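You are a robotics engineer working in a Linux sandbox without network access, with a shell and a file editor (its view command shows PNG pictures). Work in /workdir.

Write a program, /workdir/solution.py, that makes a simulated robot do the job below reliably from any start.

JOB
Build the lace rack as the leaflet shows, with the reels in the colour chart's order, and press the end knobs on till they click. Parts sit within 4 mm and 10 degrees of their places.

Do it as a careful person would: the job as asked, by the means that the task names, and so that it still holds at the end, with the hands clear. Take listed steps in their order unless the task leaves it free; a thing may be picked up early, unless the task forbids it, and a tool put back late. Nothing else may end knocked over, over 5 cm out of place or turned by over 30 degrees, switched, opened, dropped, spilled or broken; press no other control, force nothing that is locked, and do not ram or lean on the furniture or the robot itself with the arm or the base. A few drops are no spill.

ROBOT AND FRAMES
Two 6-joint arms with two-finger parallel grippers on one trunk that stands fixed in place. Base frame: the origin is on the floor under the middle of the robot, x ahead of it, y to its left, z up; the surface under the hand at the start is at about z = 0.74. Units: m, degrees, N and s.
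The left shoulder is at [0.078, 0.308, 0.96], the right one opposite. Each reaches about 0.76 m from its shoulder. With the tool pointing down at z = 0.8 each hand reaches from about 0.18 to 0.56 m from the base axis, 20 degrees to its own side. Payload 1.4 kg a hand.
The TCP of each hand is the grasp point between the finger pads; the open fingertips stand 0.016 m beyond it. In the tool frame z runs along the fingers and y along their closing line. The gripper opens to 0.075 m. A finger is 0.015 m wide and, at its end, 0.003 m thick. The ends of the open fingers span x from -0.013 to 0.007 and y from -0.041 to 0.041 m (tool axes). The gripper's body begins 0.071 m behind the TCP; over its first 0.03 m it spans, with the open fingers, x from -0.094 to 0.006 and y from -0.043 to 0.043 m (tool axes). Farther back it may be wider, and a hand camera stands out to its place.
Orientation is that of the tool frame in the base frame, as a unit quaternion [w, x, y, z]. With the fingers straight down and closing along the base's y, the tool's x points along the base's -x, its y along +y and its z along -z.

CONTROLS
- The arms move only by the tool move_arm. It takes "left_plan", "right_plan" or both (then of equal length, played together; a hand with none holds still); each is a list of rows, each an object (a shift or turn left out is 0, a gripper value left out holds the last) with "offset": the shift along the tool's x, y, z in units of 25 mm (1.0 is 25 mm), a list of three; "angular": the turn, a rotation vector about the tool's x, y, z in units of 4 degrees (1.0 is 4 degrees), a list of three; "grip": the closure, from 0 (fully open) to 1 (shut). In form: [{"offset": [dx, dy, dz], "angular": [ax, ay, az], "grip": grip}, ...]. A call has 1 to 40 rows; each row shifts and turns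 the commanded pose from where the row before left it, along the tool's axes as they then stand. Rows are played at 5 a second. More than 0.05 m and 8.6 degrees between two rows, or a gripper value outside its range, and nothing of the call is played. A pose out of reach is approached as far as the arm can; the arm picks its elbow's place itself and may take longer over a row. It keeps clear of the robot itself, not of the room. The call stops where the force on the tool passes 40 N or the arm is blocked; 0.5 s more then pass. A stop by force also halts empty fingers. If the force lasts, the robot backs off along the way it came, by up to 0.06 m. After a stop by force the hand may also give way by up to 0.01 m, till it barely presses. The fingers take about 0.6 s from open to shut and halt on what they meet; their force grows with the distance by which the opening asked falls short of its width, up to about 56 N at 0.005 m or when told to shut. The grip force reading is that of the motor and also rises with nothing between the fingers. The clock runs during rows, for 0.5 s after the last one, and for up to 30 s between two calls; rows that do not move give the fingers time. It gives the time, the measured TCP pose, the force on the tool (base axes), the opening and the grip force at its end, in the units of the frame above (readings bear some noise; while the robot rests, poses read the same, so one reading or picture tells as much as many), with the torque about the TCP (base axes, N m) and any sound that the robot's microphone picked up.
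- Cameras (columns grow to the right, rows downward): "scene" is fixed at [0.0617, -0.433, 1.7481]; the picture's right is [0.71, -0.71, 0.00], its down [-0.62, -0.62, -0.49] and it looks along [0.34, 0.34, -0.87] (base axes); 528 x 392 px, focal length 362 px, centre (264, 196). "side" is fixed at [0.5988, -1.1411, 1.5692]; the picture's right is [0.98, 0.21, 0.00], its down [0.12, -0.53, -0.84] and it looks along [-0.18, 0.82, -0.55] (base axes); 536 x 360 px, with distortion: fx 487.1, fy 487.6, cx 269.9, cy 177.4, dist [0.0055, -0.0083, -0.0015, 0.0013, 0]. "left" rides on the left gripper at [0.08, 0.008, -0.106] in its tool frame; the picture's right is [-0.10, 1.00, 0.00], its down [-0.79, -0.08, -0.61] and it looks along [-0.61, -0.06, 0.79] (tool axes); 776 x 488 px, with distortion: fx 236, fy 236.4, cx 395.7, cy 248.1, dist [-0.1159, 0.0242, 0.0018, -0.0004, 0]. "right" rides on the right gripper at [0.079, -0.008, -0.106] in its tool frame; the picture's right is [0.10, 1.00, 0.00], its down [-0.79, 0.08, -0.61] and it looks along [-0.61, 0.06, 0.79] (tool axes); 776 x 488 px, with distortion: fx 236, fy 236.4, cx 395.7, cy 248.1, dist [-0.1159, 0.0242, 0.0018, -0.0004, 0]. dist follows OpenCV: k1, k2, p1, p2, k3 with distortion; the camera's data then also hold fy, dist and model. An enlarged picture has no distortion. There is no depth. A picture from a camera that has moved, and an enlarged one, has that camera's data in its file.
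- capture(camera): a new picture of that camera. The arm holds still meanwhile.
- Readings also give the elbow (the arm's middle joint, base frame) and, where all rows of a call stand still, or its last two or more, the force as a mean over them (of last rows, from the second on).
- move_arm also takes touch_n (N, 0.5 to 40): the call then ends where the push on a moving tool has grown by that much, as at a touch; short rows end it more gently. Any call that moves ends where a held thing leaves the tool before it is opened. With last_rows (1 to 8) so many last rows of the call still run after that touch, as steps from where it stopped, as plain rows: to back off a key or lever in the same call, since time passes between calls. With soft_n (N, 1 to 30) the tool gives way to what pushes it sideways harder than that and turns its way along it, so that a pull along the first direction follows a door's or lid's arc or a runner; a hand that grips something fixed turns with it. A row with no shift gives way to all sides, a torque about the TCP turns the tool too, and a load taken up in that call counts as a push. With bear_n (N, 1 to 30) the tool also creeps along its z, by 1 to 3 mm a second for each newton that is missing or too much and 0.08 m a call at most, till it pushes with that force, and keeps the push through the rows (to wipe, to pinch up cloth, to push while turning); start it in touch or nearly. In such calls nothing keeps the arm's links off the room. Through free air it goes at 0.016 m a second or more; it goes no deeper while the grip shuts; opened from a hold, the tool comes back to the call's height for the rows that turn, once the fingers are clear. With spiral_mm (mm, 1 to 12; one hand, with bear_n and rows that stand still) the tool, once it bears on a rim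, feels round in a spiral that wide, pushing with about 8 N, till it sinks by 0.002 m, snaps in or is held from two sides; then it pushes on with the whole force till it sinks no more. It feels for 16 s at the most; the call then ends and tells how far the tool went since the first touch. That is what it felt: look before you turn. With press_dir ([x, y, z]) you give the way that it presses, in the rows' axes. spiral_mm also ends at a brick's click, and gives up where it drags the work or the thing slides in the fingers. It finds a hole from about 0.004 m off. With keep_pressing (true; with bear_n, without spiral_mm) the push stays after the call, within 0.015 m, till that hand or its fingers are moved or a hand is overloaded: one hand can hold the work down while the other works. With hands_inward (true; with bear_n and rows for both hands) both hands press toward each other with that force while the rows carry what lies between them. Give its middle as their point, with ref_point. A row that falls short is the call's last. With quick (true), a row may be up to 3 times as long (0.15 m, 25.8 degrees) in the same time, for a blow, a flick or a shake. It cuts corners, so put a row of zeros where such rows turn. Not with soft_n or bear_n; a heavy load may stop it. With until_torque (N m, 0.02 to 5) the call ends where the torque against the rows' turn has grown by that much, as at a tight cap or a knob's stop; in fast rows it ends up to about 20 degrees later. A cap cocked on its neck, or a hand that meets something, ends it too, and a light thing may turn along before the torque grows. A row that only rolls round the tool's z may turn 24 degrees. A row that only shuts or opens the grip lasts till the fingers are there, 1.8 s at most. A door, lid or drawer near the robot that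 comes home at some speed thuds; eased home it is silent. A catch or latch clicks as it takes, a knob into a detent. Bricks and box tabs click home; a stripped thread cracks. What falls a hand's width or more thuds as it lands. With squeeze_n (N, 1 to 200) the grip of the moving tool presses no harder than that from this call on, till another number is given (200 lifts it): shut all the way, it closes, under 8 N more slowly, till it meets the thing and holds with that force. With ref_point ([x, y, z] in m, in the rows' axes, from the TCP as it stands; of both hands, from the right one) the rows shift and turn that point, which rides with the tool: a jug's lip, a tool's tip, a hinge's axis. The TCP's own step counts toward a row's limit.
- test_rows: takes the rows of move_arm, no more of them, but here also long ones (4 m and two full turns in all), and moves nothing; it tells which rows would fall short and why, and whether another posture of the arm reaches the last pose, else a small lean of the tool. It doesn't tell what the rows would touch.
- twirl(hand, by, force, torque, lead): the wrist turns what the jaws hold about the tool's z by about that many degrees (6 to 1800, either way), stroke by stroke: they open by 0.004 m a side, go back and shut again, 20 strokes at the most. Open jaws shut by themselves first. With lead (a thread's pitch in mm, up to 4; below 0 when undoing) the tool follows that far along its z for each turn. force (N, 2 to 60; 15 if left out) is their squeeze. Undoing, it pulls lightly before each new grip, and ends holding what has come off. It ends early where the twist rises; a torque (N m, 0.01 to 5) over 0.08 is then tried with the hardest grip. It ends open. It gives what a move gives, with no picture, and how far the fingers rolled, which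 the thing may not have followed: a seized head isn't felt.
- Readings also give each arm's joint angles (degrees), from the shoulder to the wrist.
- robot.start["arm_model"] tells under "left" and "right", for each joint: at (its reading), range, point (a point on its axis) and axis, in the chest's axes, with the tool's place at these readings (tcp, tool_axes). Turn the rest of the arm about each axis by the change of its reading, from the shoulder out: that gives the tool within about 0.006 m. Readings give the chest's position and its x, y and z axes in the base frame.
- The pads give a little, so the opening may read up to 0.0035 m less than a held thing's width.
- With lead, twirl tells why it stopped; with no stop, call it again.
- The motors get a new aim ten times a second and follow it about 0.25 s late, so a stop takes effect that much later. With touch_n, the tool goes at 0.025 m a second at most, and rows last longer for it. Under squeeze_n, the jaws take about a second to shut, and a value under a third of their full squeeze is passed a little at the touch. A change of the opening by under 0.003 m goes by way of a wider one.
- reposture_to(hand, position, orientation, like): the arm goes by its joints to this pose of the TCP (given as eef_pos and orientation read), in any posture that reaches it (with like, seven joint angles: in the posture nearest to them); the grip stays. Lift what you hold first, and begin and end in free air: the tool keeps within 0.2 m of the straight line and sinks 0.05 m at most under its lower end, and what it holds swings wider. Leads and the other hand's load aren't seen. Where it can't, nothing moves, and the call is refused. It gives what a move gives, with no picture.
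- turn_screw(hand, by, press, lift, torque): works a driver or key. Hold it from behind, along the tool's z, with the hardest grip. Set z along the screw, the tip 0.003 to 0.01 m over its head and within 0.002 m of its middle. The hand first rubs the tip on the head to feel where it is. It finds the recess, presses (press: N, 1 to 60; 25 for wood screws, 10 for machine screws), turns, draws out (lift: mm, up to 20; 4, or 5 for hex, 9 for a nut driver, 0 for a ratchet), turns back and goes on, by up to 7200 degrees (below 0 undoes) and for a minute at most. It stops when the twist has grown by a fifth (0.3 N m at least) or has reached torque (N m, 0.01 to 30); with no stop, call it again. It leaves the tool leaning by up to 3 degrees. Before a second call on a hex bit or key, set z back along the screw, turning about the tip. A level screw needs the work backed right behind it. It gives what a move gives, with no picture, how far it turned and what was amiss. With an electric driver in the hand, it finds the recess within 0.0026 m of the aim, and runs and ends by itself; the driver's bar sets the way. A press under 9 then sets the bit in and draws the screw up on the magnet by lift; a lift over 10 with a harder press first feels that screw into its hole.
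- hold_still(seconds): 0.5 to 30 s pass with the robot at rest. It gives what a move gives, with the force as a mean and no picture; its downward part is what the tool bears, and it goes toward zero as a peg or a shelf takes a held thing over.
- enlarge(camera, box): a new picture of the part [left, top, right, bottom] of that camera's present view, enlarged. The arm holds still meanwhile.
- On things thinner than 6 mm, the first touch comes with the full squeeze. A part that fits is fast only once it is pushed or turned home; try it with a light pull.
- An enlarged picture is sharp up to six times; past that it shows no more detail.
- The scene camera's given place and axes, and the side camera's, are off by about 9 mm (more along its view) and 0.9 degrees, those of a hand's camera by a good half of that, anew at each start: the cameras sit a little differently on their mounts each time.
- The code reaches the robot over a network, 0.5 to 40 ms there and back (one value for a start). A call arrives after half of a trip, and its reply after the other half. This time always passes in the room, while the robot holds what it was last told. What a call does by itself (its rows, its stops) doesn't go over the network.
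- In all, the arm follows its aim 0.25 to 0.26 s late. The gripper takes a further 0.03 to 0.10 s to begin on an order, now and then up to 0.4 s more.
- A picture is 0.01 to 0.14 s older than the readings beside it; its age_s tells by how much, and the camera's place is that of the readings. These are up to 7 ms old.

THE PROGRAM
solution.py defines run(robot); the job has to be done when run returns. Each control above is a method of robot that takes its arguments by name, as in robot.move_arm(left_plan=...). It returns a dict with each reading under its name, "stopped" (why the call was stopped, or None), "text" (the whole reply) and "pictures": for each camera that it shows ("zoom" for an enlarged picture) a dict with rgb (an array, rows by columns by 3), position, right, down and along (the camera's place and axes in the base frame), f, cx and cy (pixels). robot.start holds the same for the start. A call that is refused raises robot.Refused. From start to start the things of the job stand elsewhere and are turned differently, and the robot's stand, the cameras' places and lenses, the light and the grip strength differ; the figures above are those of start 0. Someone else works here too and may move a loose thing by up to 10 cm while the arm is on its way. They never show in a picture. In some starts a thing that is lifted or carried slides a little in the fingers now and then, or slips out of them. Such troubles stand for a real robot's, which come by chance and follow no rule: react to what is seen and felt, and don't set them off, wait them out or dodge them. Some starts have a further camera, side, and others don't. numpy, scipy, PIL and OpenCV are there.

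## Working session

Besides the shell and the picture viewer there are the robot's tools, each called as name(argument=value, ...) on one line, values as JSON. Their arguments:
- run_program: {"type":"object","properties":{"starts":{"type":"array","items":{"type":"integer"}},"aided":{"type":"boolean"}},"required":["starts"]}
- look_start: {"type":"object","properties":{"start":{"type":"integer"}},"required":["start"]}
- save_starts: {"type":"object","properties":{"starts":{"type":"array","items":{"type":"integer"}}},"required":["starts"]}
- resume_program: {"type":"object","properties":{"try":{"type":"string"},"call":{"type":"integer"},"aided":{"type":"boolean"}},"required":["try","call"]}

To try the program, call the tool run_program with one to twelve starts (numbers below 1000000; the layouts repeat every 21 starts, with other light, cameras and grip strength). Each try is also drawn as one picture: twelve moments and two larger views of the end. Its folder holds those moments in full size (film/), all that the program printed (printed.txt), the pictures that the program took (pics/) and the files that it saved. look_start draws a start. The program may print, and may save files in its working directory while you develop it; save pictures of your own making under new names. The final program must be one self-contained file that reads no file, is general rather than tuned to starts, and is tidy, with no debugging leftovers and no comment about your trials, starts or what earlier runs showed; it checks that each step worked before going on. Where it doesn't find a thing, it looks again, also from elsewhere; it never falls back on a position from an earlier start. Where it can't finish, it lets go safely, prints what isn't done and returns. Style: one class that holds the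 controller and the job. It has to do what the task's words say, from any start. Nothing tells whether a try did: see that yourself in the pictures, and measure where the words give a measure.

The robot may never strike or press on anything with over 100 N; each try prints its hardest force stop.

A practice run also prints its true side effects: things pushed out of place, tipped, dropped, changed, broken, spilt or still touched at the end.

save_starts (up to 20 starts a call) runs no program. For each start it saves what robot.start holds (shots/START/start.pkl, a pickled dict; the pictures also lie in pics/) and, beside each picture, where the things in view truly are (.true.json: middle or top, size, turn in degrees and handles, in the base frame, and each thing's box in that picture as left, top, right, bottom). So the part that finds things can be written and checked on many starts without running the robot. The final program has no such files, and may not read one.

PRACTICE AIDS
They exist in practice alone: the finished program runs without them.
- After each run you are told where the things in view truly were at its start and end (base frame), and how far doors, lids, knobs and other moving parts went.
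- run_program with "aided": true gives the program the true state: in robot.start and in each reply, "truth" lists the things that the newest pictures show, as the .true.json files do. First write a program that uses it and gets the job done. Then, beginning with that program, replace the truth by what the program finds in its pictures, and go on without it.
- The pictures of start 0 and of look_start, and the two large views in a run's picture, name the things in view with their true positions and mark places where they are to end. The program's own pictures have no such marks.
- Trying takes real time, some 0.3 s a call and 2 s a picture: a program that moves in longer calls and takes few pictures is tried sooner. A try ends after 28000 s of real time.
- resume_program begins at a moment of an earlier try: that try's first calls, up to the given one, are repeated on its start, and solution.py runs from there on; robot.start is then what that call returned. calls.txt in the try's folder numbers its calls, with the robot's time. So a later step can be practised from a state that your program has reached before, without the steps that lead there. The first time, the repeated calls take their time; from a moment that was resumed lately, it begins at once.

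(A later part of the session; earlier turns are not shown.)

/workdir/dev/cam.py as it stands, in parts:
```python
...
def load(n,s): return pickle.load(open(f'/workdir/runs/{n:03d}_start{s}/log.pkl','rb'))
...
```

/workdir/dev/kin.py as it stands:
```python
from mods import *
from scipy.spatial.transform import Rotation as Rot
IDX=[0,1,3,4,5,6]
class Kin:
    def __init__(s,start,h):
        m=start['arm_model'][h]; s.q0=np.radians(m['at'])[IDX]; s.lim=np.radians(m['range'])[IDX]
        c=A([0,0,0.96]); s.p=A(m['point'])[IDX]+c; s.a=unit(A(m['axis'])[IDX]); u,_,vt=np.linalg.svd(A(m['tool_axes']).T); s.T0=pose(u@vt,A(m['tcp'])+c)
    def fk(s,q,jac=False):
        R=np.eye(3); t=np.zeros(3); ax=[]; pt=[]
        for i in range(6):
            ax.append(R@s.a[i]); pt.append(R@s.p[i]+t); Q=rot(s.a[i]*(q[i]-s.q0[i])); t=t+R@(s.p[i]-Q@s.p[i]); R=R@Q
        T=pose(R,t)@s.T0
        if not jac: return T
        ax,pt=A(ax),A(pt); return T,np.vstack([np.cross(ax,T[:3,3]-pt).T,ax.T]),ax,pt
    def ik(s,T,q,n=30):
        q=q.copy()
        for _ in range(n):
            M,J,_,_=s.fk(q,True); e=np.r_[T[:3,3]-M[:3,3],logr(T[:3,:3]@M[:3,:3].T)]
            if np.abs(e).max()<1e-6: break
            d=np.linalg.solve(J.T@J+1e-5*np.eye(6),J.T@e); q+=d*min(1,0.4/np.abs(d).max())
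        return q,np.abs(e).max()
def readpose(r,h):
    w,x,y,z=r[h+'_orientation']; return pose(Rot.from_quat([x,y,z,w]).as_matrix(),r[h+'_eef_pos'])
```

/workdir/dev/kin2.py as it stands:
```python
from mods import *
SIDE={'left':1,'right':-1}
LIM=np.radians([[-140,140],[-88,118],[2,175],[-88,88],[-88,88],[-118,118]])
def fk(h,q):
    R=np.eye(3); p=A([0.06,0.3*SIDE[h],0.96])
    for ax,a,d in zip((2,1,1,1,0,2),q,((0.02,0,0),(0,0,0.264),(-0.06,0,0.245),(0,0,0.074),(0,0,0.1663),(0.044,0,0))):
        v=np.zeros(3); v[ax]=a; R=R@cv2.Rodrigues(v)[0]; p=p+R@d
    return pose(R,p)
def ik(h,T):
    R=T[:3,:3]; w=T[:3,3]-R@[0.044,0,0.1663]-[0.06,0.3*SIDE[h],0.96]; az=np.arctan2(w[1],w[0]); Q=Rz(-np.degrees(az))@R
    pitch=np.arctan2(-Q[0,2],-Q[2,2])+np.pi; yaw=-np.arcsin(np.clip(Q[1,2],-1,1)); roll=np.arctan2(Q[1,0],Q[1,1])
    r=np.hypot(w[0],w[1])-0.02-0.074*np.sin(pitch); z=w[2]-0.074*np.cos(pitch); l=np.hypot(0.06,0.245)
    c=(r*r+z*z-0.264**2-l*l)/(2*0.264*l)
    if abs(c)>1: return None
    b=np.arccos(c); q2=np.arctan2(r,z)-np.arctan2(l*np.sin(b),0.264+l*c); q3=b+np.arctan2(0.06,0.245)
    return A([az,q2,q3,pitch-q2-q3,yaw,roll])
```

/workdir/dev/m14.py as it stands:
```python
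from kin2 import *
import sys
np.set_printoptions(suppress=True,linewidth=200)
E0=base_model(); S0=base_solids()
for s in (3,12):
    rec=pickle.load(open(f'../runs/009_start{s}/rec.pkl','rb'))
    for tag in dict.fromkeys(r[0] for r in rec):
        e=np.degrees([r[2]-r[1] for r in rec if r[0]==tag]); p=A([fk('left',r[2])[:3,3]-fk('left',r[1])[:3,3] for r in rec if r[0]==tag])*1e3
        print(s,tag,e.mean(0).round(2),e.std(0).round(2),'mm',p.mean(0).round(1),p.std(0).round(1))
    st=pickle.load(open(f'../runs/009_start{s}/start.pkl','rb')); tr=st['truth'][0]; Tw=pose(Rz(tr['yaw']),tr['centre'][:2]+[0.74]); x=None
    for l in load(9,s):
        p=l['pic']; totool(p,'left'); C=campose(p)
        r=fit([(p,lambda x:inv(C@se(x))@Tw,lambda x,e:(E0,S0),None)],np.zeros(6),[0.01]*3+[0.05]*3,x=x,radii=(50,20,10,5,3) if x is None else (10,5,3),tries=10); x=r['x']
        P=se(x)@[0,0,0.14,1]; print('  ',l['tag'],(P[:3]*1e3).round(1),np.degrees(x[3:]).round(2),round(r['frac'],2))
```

```bash
cd /workdir/dev; python3 m14.py
```

```text
3 ap1 [-0.28 -0.67 -0.51 -0.46 -0.43 -0.46] [0.06 0.18 0.2  0.19 0.08 0.11] mm [ 3.9 -3.1  7.5] [0.6 0.4 0.8]
3 ap-1 [0.33 0.95 0.42 0.8  0.29 0.21] [0.11 0.1  0.24 0.2  0.12 0.09] mm [-4.9  4.2 -9. ] [0.8 0.6 0.7]
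3 jump1 [-0.35 -0.68 -0.54 -0.36 -0.33 -0.39] [0.04 0.09 0.09 0.06 0.06 0.07] mm [ 3.4 -3.7  7.7] [0.6 0.3 1.1]
3 jump-1 [0.49 1.12 0.33 0.82 0.37 0.24] [0.04 0.17 0.24 0.15 0.08 0.16] mm [-4.3  4.9 -9.7] [0.7 0.3 0.7]
3 slow1 [-0.23 -0.47 -0.72 -0.21 -0.42 -0.4 ] [0.02 0.14 0.2  0.19 0.07 0.15] mm [ 4.  -2.8  7.1] [0.3 0.2 0.3]
3 slow-1 [ 0.38  1.05 -0.1   0.98  0.48  0.27] [0.03 0.09 0.19 0.08 0.07 0.13] mm [-3.3  3.3 -7.3] [0.7 0.3 1.1]
3 dither [ 0.08  0.35 -0.33  0.51 -0.03 -0.17] [0.07 0.13 0.14 0.11 0.09 0.08] mm [-0.5  0.8 -1.1] [0.3 0.4 0.7]
   ap1 [ -3.2   4.  135.1] [-0.54  0.55 -2.88] 0.91
   ap-1 [ -1.3   2.7 134.9] [-0.55  0.63 -3.09] 0.94
   ap1 [ -3.2   3.9 135.4] [-0.53  0.5  -2.91] 0.93
   ap-1 [ -1.3   2.6 134.9] [-0.55  0.63 -3.08] 0.94
   dither [ -3.1   3.5 134.9] [-0.55  0.6  -2.86] 0.93
   dither [ -2.5   3.5 134.9] [-0.54  0.63 -2.9 ] 0.93
   dither [ -2.7   3.5 134.6] [-0.54  0.64 -2.9 ] 0.92
12 ap1 [-0.29 -0.89  0.36 -0.51 -0.39 -0.48] [0.1  0.47 1.06 0.6  0.16 0.13] mm [ 0.6 -2.4  6.5] [1.6 1.3 3.1]
12 ap-1 [0.24 0.81 0.09 0.42 0.18 0.23] [0.1  0.26 0.7  0.4  0.14 0.1 ] mm [-1.7  2.8 -7.8] [1.2 0.7 2.5]
12 jump1 [-0.36 -1.31  0.73 -0.78 -0.23 -0.44] [0.11 0.23 0.75 0.23 0.18 0.17] mm [ 0.3 -3.5  8.4] [1.6 0.8 2.7]
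12 jump-1 [ 0.21  0.87 -0.01  0.62  0.08  0.2 ] [0.15 0.18 0.09 0.35 0.13 0.05] mm [-2.2  3.  -8. ] [1.3 1.2 1.5]
12 slow1 [-0.3  -0.67 -0.08 -0.11 -0.36 -0.39] [0.07 0.22 0.49 0.32 0.13 0.11] mm [ 0.3 -2.4  6.5] [0.3 0.3 0.7]
12 slow-1 [ 0.21  1.13 -0.65  0.86  0.18  0.28] [0.06 0.06 0.36 0.13 0.05 0.04] mm [-1.5  2.4 -7.3] [0.9 0.8 1.4]
12 dither [-0.09  0.62 -1.09  0.84 -0.03 -0.13] [0.06 0.25 0.71 0.43 0.09 0.11] mm [-0.7 -0.6 -0.5] [0.4 0.6 2.4]
   ap1 [ -3.1   3.9 137. ] [-0.24 -2.56  4.88] 0.99
   ap-1 [ -0.5   2.4 137.6] [ 0.   -2.41  4.81] 0.98
   ap1 [ -3.7   2.8 136.8] [ 0.14 -2.58  4.95] 0.99
   ap-1 [ -0.3   2.2 137.3] [-0.   -2.42  4.77] 0.98
   dither [ -1.2   3.  137.5] [-0.12 -2.47  4.83] 0.97
   dither [ -1.7   3.1 137.5] [-0.1  -2.46  4.89] 0.98
   dither [ -1.6   3.  137.8] [-0.06 -2.42  4.88] 0.98
```

```bash
cd /workdir; ls . dev runs; cat dev/lib0.py dev/kin2.py dev/cam.py
```

```text
.:
dev
pics
runs
shots
solution.py
start0

dev:
__pycache__
cam.py
edge.py
kin.py
kin2.py
lib0.py
m1.py
m10.py
m11.py
m12.py
m13.py
m14.py
m2.py
m3.py
m4.py
m5.py
m6.py
m7.py
m8.py
m9.py
mods.py
mont.py

runs:
002_start0
003_start0
004_start3
005_start3
006_start19
006_start2
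006_start3
007_start3
008_start12
008_start3
009_start12
009_start3
import numpy as np, pickle, time
from scipy.spatial.transform import Rotation as Rot
def pose(R,p):
    T=np.eye(4); T[:3,:3]=R; T[:3,3]=p; return T
def rot(v): return Rot.from_rotvec(v).as_matrix()
def logr(R): return Rot.from_matrix(R).as_rotvec()
def Rz(d): return rot([0,0,np.radians(d)])
def Ry(d): return rot([0,np.radians(d),0])
def Rx(d): return rot([np.radians(d),0,0])
DOWN=np.diag([-1.,1,-1])
def tool(p,yaw=0,tilt=0,side=0,roll=0):
    return pose(Rz(yaw)@Ry(-tilt)@Rx(side)@DOWN@Rz(roll),p)
class B:
    def __init__(s,robot):
        s.r=robot; s.last=robot.start; s.cmd={h:s.meas(h) for h in('left','right')}; s.log=[]; s.n=0
    def meas(s,h):
        w,x,y,z=s.last[h+'_orientation']
        return pose(Rot.from_quat([x,y,z,w]).as_matrix(),s.last[h+'_eef_pos'])
    def rows(s,h,T,step=0.03,astep=7,grip=None):
        A=s.cmd[h]; d=T[:3,3]-A[:3,3]; w=logr(A[:3,:3].T@T[:3,:3])
        n=int(max(1,np.ceil(np.linalg.norm(d)/step),np.ceil(np.degrees(np.linalg.norm(w))/astep)))
        out=[]
        for i in range(n):
            R=A[:3,:3]@rot(w*i/n)
            out.append({'offset':list(R.T@d/n/0.025),'angular':list(np.degrees(w)/n/4)})
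        if grip is not None: out[0]['grip']=grip
        return out
    def go(s,h,T,step=0.03,astep=7,grip=None,**k):
        rows=s.rows(h,T,step,astep,grip)
        for i in range(0,len(rows),40):
            s.last=s.r.move_arm(**{h+'_plan':rows[i:i+40]},**k)
            if s.last['stopped']: break
        s.cmd[h]=T.copy()
        if s.last['stopped']:
            print('STOP',s.last['stopped']); s.cmd[h]=s.meas(h)
        M=s.meas(h)
        s.say(h,'at',np.round(M[:3,3],4),'err mm',np.round((M[:3,3]-T[:3,3])*1e3,1),'deg',np.round(np.degrees(logr(M[:3,:3]@T[:3,:3].T)),1),'q',s.last[h+'_joint angles'],'F',s.last[h+'_force'],'w',s.last[h+'_grip_width'])
        return s.last
    def grip(s,h,g,**k):
        s.last=s.r.move_arm(**{h+'_plan':[{'grip':g}]},**k); print('grip',s.last[h+'_grip_width'],s.last[h+'_grip_force'])
    def pic(s,cam,box=None,tag=''):
        r=s.r.capture(camera=cam) if box is None else s.r.enlarge(camera=cam,box=[int(v) for v in box])
        p=list(r['pictures'].values())[0]; s.n+=1
        s.log.append(dict(cam=cam,box=box,tag=tag,pic=p,read={k:v for k,v in s.last.items() if k!='pictures'},truth=r.get('truth')))
        return p
    def say(s,*a): print(*a,file=open('moves.txt','a'))
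    def save(s): pickle.dump(s.log,open('log.pkl','wb'))
from mods import *
SIDE={'left':1,'right':-1}
LIM=np.radians([[-140,140],[-88,118],[2,175],[-88,88],[-88,88],[-118,118]])
def fk(h,q):
    R=np.eye(3); p=A([0.06,0.3*SIDE[h],0.96])
    for ax,a,d in zip((2,1,1,1,0,2),q,((0.02,0,0),(0,0,0.264),(-0.06,0,0.245),(0,0,0.074),(0,0,0.1663),(0.044,0,0))):
        v=np.zeros(3); v[ax]=a; R=R@cv2.Rodrigues(v)[0]; p=p+R@d
    return pose(R,p)
def ik(h,T):
    R=T[:3,:3]; w=T[:3,3]-R@[0.044,0,0.1663]-[0.06,0.3*SIDE[h],0.96]; az=np.arctan2(w[1],w[0]); Q=Rz(-np.degrees(az))@R
    pitch=np.arctan2(-Q[0,2],-Q[2,2])+np.pi; yaw=-np.arcsin(np.clip(Q[1,2],-1,1)); roll=np.arctan2(Q[1,0],Q[1,1])
    r=np.hypot(w[0],w[1])-0.02-0.074*np.sin(pitch); z=w[2]-0.074*np.cos(pitch); l=np.hypot(0.06,0.245)
    c=(r*r+z*z-0.264**2-l*l)/(2*0.264*l)
    if abs(c)>1: return None
    b=np.arccos(c); q2=np.arctan2(r,z)-np.arctan2(l*np.sin(b),0.264+l*c); q3=b+np.arctan2(0.06,0.245)
    return A([az,q2,q3,pitch-q2-q3,yaw,roll])
import numpy as np, cv2, pickle, glob
from lib0 import pose,rot,logr,Rz,Rx,Ry
from scipy.optimize import least_squares
def campose(p):
    R=np.array([p['right'],p['down'],p['along']]).T
    u,_,vt=np.linalg.svd(R); return pose(u@vt,p['position'])
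def K(p): return np.array([[p['f'],0,p['cx']],[0,p.get('fy',p['f']),p['cy']],[0,0,1.]])
def D(p): return np.array(p.get('dist',[0,0,0,0,0]),float)
def proj(p,Xc):
    x=Xc[:,0]/Xc[:,2]; y=Xc[:,1]/Xc[:,2]; k1,k2,p1,p2,k3=D(p); r=x*x+y*y; g=1+r*(k1+r*(k2+r*k3))
    return np.c_[p['f']*(x*g+2*p1*x*y+p2*(r+2*x*x))+p['cx'],p.get('fy',p['f'])*(y*g+p1*(r+2*y*y)+2*p2*x*y)+p['cy']]
def tf(T,X): return np.asarray(X)@T[:3,:3].T+T[:3,3]
inv=np.linalg.inv
def se(v): return pose(rot(v[3:6]),v[:3])
def load(n,s): return pickle.load(open(f'/workdir/runs/{n:03d}_start{s}/log.pkl','rb'))
def rectify(p,Tco,xr,yr,res=0.00025,z=0,grid=0.01):
    xs=np.arange(xr[0],xr[1],res); ys=np.arange(yr[1],yr[0],-res)
    X,Y=np.meshgrid(xs,ys); P=np.c_[X.ravel(),Y.ravel(),np.full(X.size,z)]
    uv=proj(p,tf(Tco,P)).astype(np.float32).reshape(*X.shape,2)
    im=cv2.remap(p['rgb'],uv[...,0],uv[...,1],cv2.INTER_CUBIC)
    if grid:
        for x in np.arange(np.ceil(xr[0]/grid)*grid,xr[1],grid):
            for y in np.arange(np.ceil(yr[0]/grid)*grid,yr[1],grid):
                u,v=int(round((x-xr[0])/res)),int(round((yr[1]-y)/res))
                cv2.circle(im,(u,v),1,(0,255,255),-1)
        for x in np.arange(np.ceil(xr[0]/grid/2)*grid*2,xr[1],grid*2): cv2.putText(im,'%d'%round(x*1e3),(int((x-xr[0])/res)-8,12),0,0.4,(255,0,255),1)
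        for y in np.arange(np.ceil(yr[0]/grid/2)*grid*2,yr[1],grid*2): cv2.putText(im,'%d'%round(y*1e3),(0,int((yr[1]-y)/res)+4),0,0.4,(255,0,255),1)
    return im
def save(im,n='m'): cv2.imwrite(f'/workdir/pics/{n}.png',im[...,::-1])
```

```bash
cd /workdir; cat dev/edge.py dev/mods.py dev/m10.py; cat dev/mont.py
```

```text
from cam import *
from scipy.spatial import ConvexHull
A=np.array
def unit(v): v=np.asarray(v,float); return v/np.linalg.norm(v,axis=-1,keepdims=True)
def hull(P): return np.unique(np.round(ConvexHull(P).equations,6),axis=0)
def corners(x,y,z): return A([[a,b,c] for a in x for b in y for c in z])
def line(a,b,n1,n2,n,rim=0):
    a,b=A(a,float),A(b,float); s=(np.arange(n)+0.5)[:,None]/n
    return np.c_[a+s*(b-a),np.tile(np.r_[unit(b-a),unit(n1),unit(n2),rim],(n,1))]
def ring(x,r,n1,n2,n=24,at=(0,0),rim=0):
    f=np.arange(n)*2*np.pi/n; c,s,o=np.cos(f),np.sin(f),np.ones(n)
    return np.c_[x*o,at[0]+r*c,at[1]+r*s,0*o,-s,c,n1[0]*o,n1[1]*c,n1[1]*s,n2[0]*o,n2[1]*c,n2[1]*s,rim*o]
def flank(x0,r0,x1,r1,eye,n):
    rho=np.hypot(eye[1],eye[2]); k=(r0+(r1-r0)/(x1-x0)*(eye[0]-x0))/rho
    out=[]
    for sg in(1,-1):
        f=np.arctan2(eye[2],eye[1])+sg*np.arccos(np.clip(k,-1,1)); u=A([0,np.cos(f),np.sin(f)])
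        a,b=A([x0,0,0])+r0*u,A([x1,0,0])+r1*u
        v=(eye-a)*(1 if abs(k)<1 else -1)
        out.append(line(a,b,v,v,n))
    return np.vstack(out)
def hidden(X,eye,solids,gap=0.0015):
    out=np.zeros(len(X),bool); d=eye-X; L=np.linalg.norm(d,axis=1)
    for S in solids:
        a=X@S[:,:3].T+S[:,3]; b=d@S[:,:3].T; t=-a/np.where(np.abs(b)<1e-12,1e-12,b)
        lo=np.maximum(np.where(b<0,t,0).max(1),gap/L); hi=np.minimum(np.where(b>=0,t,1).min(1),1)
        out|=hi>lo
    return out
def facing(E,eye):
    v=unit(eye-E[:,:3]); a,b=(E[:,6:9]*v).sum(1),(E[:,9:12]*v).sum(1); return (np.maximum(a,b)>0.0)&((E[:,12]==0)|(np.minimum(a,b)<=0.0))
FING=[hull(corners([-0.015,0.009],[s*0.030,s*0.044],[0.018]).tolist()+corners([-0.096,0.012],[s*0.030,s*0.075],[-0.06]).tolist()) for s in(1,-1)]+[hull(corners([-0.1,0.014],[-0.075,0.075],[-0.052,-0.3]))]
def prep(p):
    if 'img' not in p: p['img']=cv2.GaussianBlur(np.sqrt(p['rgb'].astype(np.float32)+8),(0,0),0.7)
    return p['img']
def profiles(p,uv,nrm,R):
    img=prep(p); s=np.arange(-R-1,R+1.01,0.5); tan=nrm[:,::-1]*[1,-1]; P=0
    for k in(-1.5,0,1.5):
        g=(uv[:,None]+k*tan[:,None]+s[None,:,None]*nrm[:,None]).astype(np.float32)
        P=P+cv2.remap(img,g[...,0],g[...,1],cv2.INTER_LINEAR,borderMode=cv2.BORDER_REPLICATE)/3
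    return s[2:-2],np.linalg.norm(P[:,4:]-P[:,:-4],axis=2)/2
def peaks(s,G,k=4):
    m=(G[:,1:-1]>G[:,:-2])&(G[:,1:-1]>=G[:,2:]); g=np.where(m,G[:,1:-1],0); idx=np.argsort(-g,1)[:,:k]; r=np.arange(len(G))[:,None]
    a,b,c=G[r,idx],G[r,idx+1],G[r,idx+2]
    return s[idx+1]+0.5*np.clip(0.5*(a-c)/np.minimum(a-2*b+c,-1e-6),-0.5,0.5),g[r,idx]
def fit(views,x0,sig,radii=(16,8,4,3),tries=0,x=None,verbose=False):
    """views: list of (pic, fun) ; fun(x,eye=None)-> (T cam<-obj, E, occluders in obj frame)"""
    x0=A(x0,float); x=x0.copy() if x is None else A(x,float); sig=A(sig,float); rng=np.random.default_rng(0)
    for it,R in enumerate(radii):
        Js,Ds,Ws,dbg=[],[],[],[]
        for p,Tf,Ef,dep in views:
            T=Tf(x); eye=inv(T)[:3,3]; E,solids=Ef(x,eye); Xc=tf(T,E[:,:3]); ok=facing(E,eye)&(Xc[:,2]>0.02)&(np.hypot(Xc[:,0],Xc[:,1])<2.2*Xc[:,2])
            ok&=~hidden(E[:,:3],eye,solids)
            if 'tool' in p: ok&=~hidden(tf(p['tool'],Xc),p['tool'][:3,3],FING)
            uv=proj(p,Xc); H,W=p['rgb'].shape[:2]; ok&=(uv[:,0]>3)&(uv[:,0]<W-4)&(uv[:,1]>3)&(uv[:,1]<H-4)
            if ok.sum()==0: dbg.append((p,uv[ok],uv[ok],0)); continue
            uv=uv[ok]; t=unit(proj(p,tf(T,E[ok,:3]+1e-4*E[ok,3:6]))-uv); nrm=t[:,::-1]*[1,-1]
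            J=np.zeros((len(uv),len(x)))
            for j in (range(len(x)) if dep is None else dep):
                y=x.copy(); y[j]+=sig[j]*1e-3
                J[:,j]=((proj(p,tf(Tf(y),Ef(y,eye)[0][ok,:3]))-uv)*nrm).sum(1)*1e3
            d,g=peaks(*profiles(p,uv,nrm,R)); Js.append(J); Ds.append(d); Ws.append(g**2/(g**2+0.15**2)*(g/(g.max(1,keepdims=True)+1e-6))**0.5); dbg.append((p,uv,nrm,len(uv)))
        J,Dd,Wt=np.vstack(Js),np.vstack(Ds),np.vstack(Ws); z0=(x0-x)/sig
        def em(z,sigs):
            for s in sigs:
                r=Dd-(J@z)[:,None]; l=Wt*np.exp(-0.5*(r/s)**2); w=l/(l.sum(1,keepdims=True)+0.1); ws=w.sum(1)/(s*s*4)
                Hh=J.T@(J*ws[:,None])+np.eye(len(x)); z=np.linalg.solve(Hh,J.T@((w*Dd).sum(1)/(s*s*4))+z0)
            return l.max(1).sum()-0.5*((z-z0)**2).sum(),z,Hh,w
        sigs=np.geomspace(max(R/3,0.8),max(R/10,0.6),8); starts=[np.zeros(len(x))]
        if it==0 and tries:
            C=np.linalg.inv(J.T@J/len(J)/(R/2)**2+np.eye(len(x))); Z=rng.multivariate_normal(np.zeros(len(x)),C,tries*20)
            sc=[(Wt*np.exp(-0.5*((Dd-(J@z)[:,None])/(R/5))**2)).max(1).sum() for z in Z]; starts+=list(Z[np.argsort(sc)[-tries:]])
        sc,z,Hh,w=max((em(z,sigs) for z in starts),key=lambda r:r[0]); x=x+z*sig
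    res=(w*(Dd-(J@z)[:,None])).sum(1)/(w.sum(1)+1e-9); good=w.sum(1)>0.5
    return dict(x=x,sd=np.sqrt(np.diag(np.linalg.inv(Hh)))*sig,good=good,res=res,dbg=dbg,H=Hh/np.outer(sig,sig),frac=good.mean(),rms=np.sqrt((res[good]**2).mean()))
def draw(r):
    ims=[]; i=0; cache={}
    for p,uv,nrm,n in r['dbg']:
        if id(p) not in cache: cache[id(p)]=p['rgb'].copy(); ims.append(cache[id(p)])
        im=cache[id(p)]
        for k in range(n):
            cv2.circle(im,(int(round(uv[k,0]*8)),int(round(uv[k,1]*8))),8,(0,255,0) if r['good'][i+k] else (255,0,0),-1,cv2.LINE_AA,3)
        i+=n
    return ims
from edge import *
X_,Y_,Z_=np.eye(3)
def base_model(t=0.012,xs=-0.0475,wo=0.0262,wi=0.0142,ch=0.002,ye=0.1247,yi=0.1127,h=0.034,bev=0.002):
    E=[]
    for s in(1,-1):
        for u,v,a,b,n in((s*X_,Y_,0.0925,0.124,30),(s*Y_,X_,0.128,0.088,22)):
            for d,z,n1,n2 in((a-bev,t,Z_,Z_+u),(a,t-bev,Z_+u,u),(a,bev,u,u-Z_),(a-bev,0,u-Z_,-Z_)):
                E+=[line(u*d+z*Z_-v*b,u*d+z*Z_+v*b,n1,n2,n,1)]
        u=s*X_
        for d,z,n1,n2,rim,l in((wo,h,u,Z_,1,ye),(wo,t,u,u,0,ye),(wi,h-ch,Z_-u,-u,1,yi),(wi+ch,h,Z_,Z_-u,1,yi),(wi,t,-u,-u,0,yi)):
            E+=[line([xs+s*d,-l,z],[xs+s*d,l,z],n1,n2,25,rim)]
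        E+=[line([xs-wo,s*ye,h],[xs+wo,s*ye,h],s*Y_,Z_,8,1),line([xs-wi,s*yi,h-ch],[xs+wi,s*yi,h-ch],Z_-s*Y_,-s*Y_,5,1),line([xs-wo,s*ye,t],[xs+wo,s*ye,t],s*Y_,s*Y_,8)]
        for k in(1,-1): E+=[line([xs+s*wo,k*ye,t],[xs+s*wo,k*ye,h],s*X_,k*Y_,4,1)]
    return np.vstack(E)
def base_solids(t=0.012,xs=-0.0475,wo=0.0262,wi=0.0142,ye=0.1247,yi=0.1127,h=0.034):
    e=0.001
    S=[hull(corners([-0.0925+e,0.0925-e],[-0.128+e,0.128-e],[e,t-e]))]
    for s in(1,-1): S+=[hull(corners([xs+s*(wi+e),xs+s*(wo-e)],[-ye+e,ye-e],[0,h-e])),hull(corners([xs-wi,xs+wi],[s*(yi+e),s*(ye-e)],[0,h-e]))]
    return S
def totool(p,h):
    s=1 if h=='left' else -1
    R=A([[-0.10*s,1,0],[-0.79,-0.08*s,-0.61],[-0.61,-0.06*s,0.79]]).T; u,_,vt=np.linalg.svd(R)
    p['tool']=pose(u@vt,[0.0795,0.008*s,-0.106])
from kin import *
import mont
np.set_printoptions(suppress=True,linewidth=200)
def fing(s,w,full):
    y0,y1,z1,y2,x0,x1,x2,x3,yi,xk,x4=s; E=[]
    for k in(1,-1):
        P=lambda x,y,z:[x,k*(w/2+y),z]; n=[1,0,-1]
        E+=[line(P(0.006,0.0003,0.016),P(0.006,0.002,0.016),n,n,4),line(P(0.006,y0,0.0145),P(xk,y1,z1),n,n,12)]
        if full: E+=[line(P(xk,y1,z1),P(0.006,y2,-0.04),n,n,16)]
        if w>0.03: E+=[line(P(x0,0,0.014),P(x1,0,0.0),n,n,6),line(P(x1,0,0.0),P(x2,0,-0.015),n,n,8),line(P(x2,0,-0.015),P(x3,yi,-0.035),n,n,10)]
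    return np.vstack(E)
s0=[0.003,0.009,-0.012,0.02,-0.006,-0.014,-0.025,-0.045,0.0,0.006,0]
views=[]; i=0; ns=len(s0); x0=list(s0)
for s in(2,3,19):
  for h in('left','right'):
    ls=[l for l in load(6,s) if l['tag']=='fingers' and l['cam']==h]; sg=1 if h=='left' else -1
    R=A([[-0.0978*sg,-0.7866,-0.6096],[0.9952,-0.0772*sg,-0.0600*sg],[0,-0.6124,0.7905]]); u,_,vt=np.linalg.svd(R); M=pose(u@vt,[0.0794,0.0077*sg,-0.1058])
    l=ls[2]; E=fing(s0,0.075,True)
    r=fit([(l['pic'],lambda x:inv(M@se(x)),lambda x,e:(E,[]),None)],np.zeros(6),[0.004,0.004,0.008]+[0.005]*3,radii=(50,20,10),tries=10); x0+=list(r['x'])
    for l in ls:
        w=l['read'][h+'_grip_width']; w=0.075 if w>0.07 else w
        views.append((l['pic'],lambda x,i=i,M=M:inv(M@se(x[ns+6*i:ns+6+6*i])),lambda x,e,w=w:(fing(x[:ns],w,w>0.07),[]),list(range(ns))+list(range(ns+6*i,ns+6+6*i))))
    i+=1
r=fit(views,s0+[0]*36,[0.003]*4+[0.006]*4+[0.002,0.003,0.001]+([0.004,0.004,0.008]+[0.006]*3)*6,x=x0,radii=(30,20,12,8,6,4,4,3))
print((r['x'][:ns]*1e3).round(2),r['frac'],r['rms']); m=r['x'][ns:].reshape(6,6); print(np.c_[m[:,:3]*1e3,np.degrees(m[:,3:])].round(1))
ims=draw(r); mont.mont([ims[i] for i in(2,4,8,17)],'/workdir/pics/m.png',2,0.8)
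import sys,glob
from PIL import Image
def mont(files,out,cols=2,scale=1.0,rot=0):
    ims=[(Image.open(f) if isinstance(f,str) else Image.fromarray(f)).convert('RGB') for f in files]
    if rot: ims=[i.rotate(rot) for i in ims]
    w=max(i.size[0] for i in ims); h=max(i.size[1] for i in ims)
    rows=(len(ims)+cols-1)//cols
    W=Image.new('RGB',(w*cols,h*rows))
    for i,im in enumerate(ims): W.paste(im,((i%cols)*w,(i//cols)*h))
    if scale!=1: W=W.resize((int(W.size[0]*scale),int(W.size[1]*scale)),Image.LANCZOS)
    W.save(out)
if __name__=='__main__':
    d=glob.glob(f'/workdir/runs/{int(sys.argv[1]):03d}_*')[0]
    al=[f for f in sorted(glob.glob(d+"/pics/*.png")) if "/000_" not in f]; fs=[al[int(n)] for n in sys.argv[2].split(",")]
    mont(fs,'/workdir/pics/'+(sys.argv[5] if len(sys.argv)>5 else 'm')+'.png',int(sys.argv[3]) if len(sys.argv)>3 else 2,float(sys.argv[4]) if len(sys.argv)>4 else 1)
```

View /workdir/start0/pics/000_scene.png

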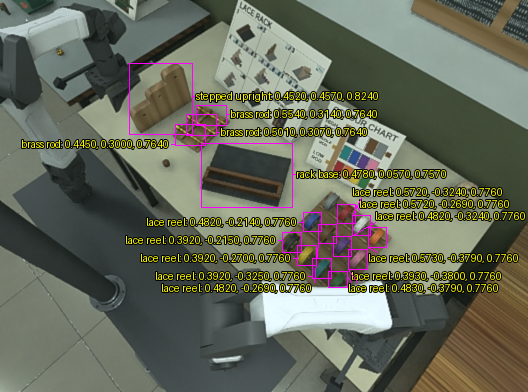

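```bash
cd /workdir; ls pics; for d in runs/002_start0 runs/003_start0 runs/004_start3 runs/005_start3; do echo $d; ls $d/pics | grep png | tr '\n' ' '; echo; done
python3 - <<'E'
import json,glob,numpy as np
for s in range(20):
    fs=glob.glob(f'shots/{s}/**/*.true.json',recursive=True); th={}
    for f in fs:
        d=json.load(open(f)); d=d if isinstance(d,list) else d.get('things',d)
        for t in d:
            th[(t['name'],tuple(np.round(t['centre'],2)))]=t
    g=lambda n:[t for (k,_),t in th.items() if n in k]
    b=g('base'); u=g('upright'); r=g('rod'); e=g('reel')
    print(s,'B',[ (np.round(t['centre'][:2],2).tolist(),round(t['yaw'])) for t in b],'U',[ (np.round(t['centre'][:2],2).tolist(),round(t['yaw'])) for t in u],'rods',np.round(np.mean([t['centre'][:2] for t in r],0),2) if r else None,'reels',np.round(np.mean([t['centre'][:2] for t in e],0),2) if e else None,len(e))
E
```

```text
leaflet.png
m.png
m2.png
scenes0.png
scenes1.png
scenes2.png
scenes3.png
runs/002_start0
000_left.png 000_right.png 000_scene.png 000_side.png 001_zoom.png 002_zoom.png 003_zoom.png 004_zoom.png 005_zoom.png 006_zoom.png 007_zoom.png 008_zoom.png 009_zoom.png 010_zoom.png 
runs/003_start0
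000_left.png 000_right.png 000_scene.png 000_side.png 001_zoom.png 002_zoom.png 003_zoom.png 004_zoom.png 005_zoom.png 006_zoom.png 007_zoom.png 008_zoom.png 009_zoom.png 
runs/004_start3
000_left.png 000_right.png 000_scene.png 000_side.png 066_left.png 
runs/005_start3
000_left.png 000_right.png 000_scene.png 000_side.png 001_left.png 002_zoom.png 003_zoom.png 005_left.png 006_zoom.png 008_left.png 009_zoom.png 011_left.png 013_zoom.png 015_left.png 016_zoom.png 020_left.png 021_zoom.png 023_left.png 024_zoom.png 026_right.png 027_zoom.png 029_right.png 030_zoom.png 033_right.png 034_zoom.png 
0 B [([0.48, 0.06], 29)] U [([0.45, 0.46], -93)] rods [0.5  0.31] reels [ 0.47 -0.3 ] 11
1 B [([0.43, 0.1], -108)] U [([0.5, 0.53], -99)] rods [0.36 0.36] reels [ 0.44 -0.21] 11
2 B [([0.44, -0.06], 1)] U [([0.42, 0.37], -91)] rods [0.46 0.25] reels [ 0.33 -0.35] 11
3 B [([0.43, 0.09], -91)] U [([0.41, 0.52], -96)] rods [0.43 0.29] reels [ 0.41 -0.22] 11
4 B [([0.4, 0.13], 85)] U [([0.5, 0.58], -71)] rods [0.51 0.4 ] reels [ 0.43 -0.21] 11
5 B [([0.46, 0.1], 83)] U [([0.54, 0.53], -91)] rods [0.58 0.3 ] reels [ 0.5  -0.26] 11
6 B [([0.41, 0.12], -180)] U [([0.46, 0.6], -110)] rods [0.58 0.39] reels [ 0.47 -0.19] 11
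7 B [([0.36, -0.05], 178)] U [([0.48, 0.38], -84)] rods [0.4  0.17] reels [ 0.39 -0.37] 11
8 B [([0.51, 0.05], -17)] U [([0.47, 0.44], -105)] rods [0.5  0.29] reels [ 0.38 -0.31] 11
9 B [([0.38, -0.1], -117)] U [([0.45, 0.38], -91)] rods [0.3  0.22] reels [ 0.38 -0.4 ] 11
10 B [([0.52, -0.06], 175)] U [([0.41, 0.4], -53)] rods [0.55 0.17] reels [ 0.41 -0.34] 11
11 B [([0.39, 0.07], 110)] U [([0.36, 0.48], -123)] rods [0.45 0.33] reels [ 0.35 -0.28] 11
12 B [([0.54, 0.05], 5)] U [([0.49, 0.55], -70)] rods [0.64 0.37] reels [ 0.49 -0.28] 11
13 B [([0.4, 0.07], -50)] U [([0.44, 0.48], -97)] rods [0.4  0.34] reels [ 0.37 -0.27] 11
14 B [([0.43, 0.14], 175)] U [([0.41, 0.54], -103)] rods [0.47 0.38] reels [ 0.4  -0.21] 11
15 B [([0.54, 0.05], -103)] U [([0.54, 0.44], -62)] rods [0.49 0.26] reels [ 0.47 -0.33] 11
16 B [([0.46, 0.09], -151)] U [([0.5, 0.55], -101)] rods [0.56 0.39] reels [ 0.47 -0.28] 11
17 B [([0.31, 0.01], 174)] U [([0.4, 0.48], -109)] rods [0.46 0.25] reels [ 0.37 -0.33] 11
18 B [([0.56, -0.05], 4)] U [([0.51, 0.37], -84)] rods [0.52 0.25] reels [ 0.43 -0.43] 11
19 B [([0.52, -0.1], 71)] U [([0.38, 0.32], -94)] rods [0.51 0.2 ] reels [ 0.42 -0.39] 11
```

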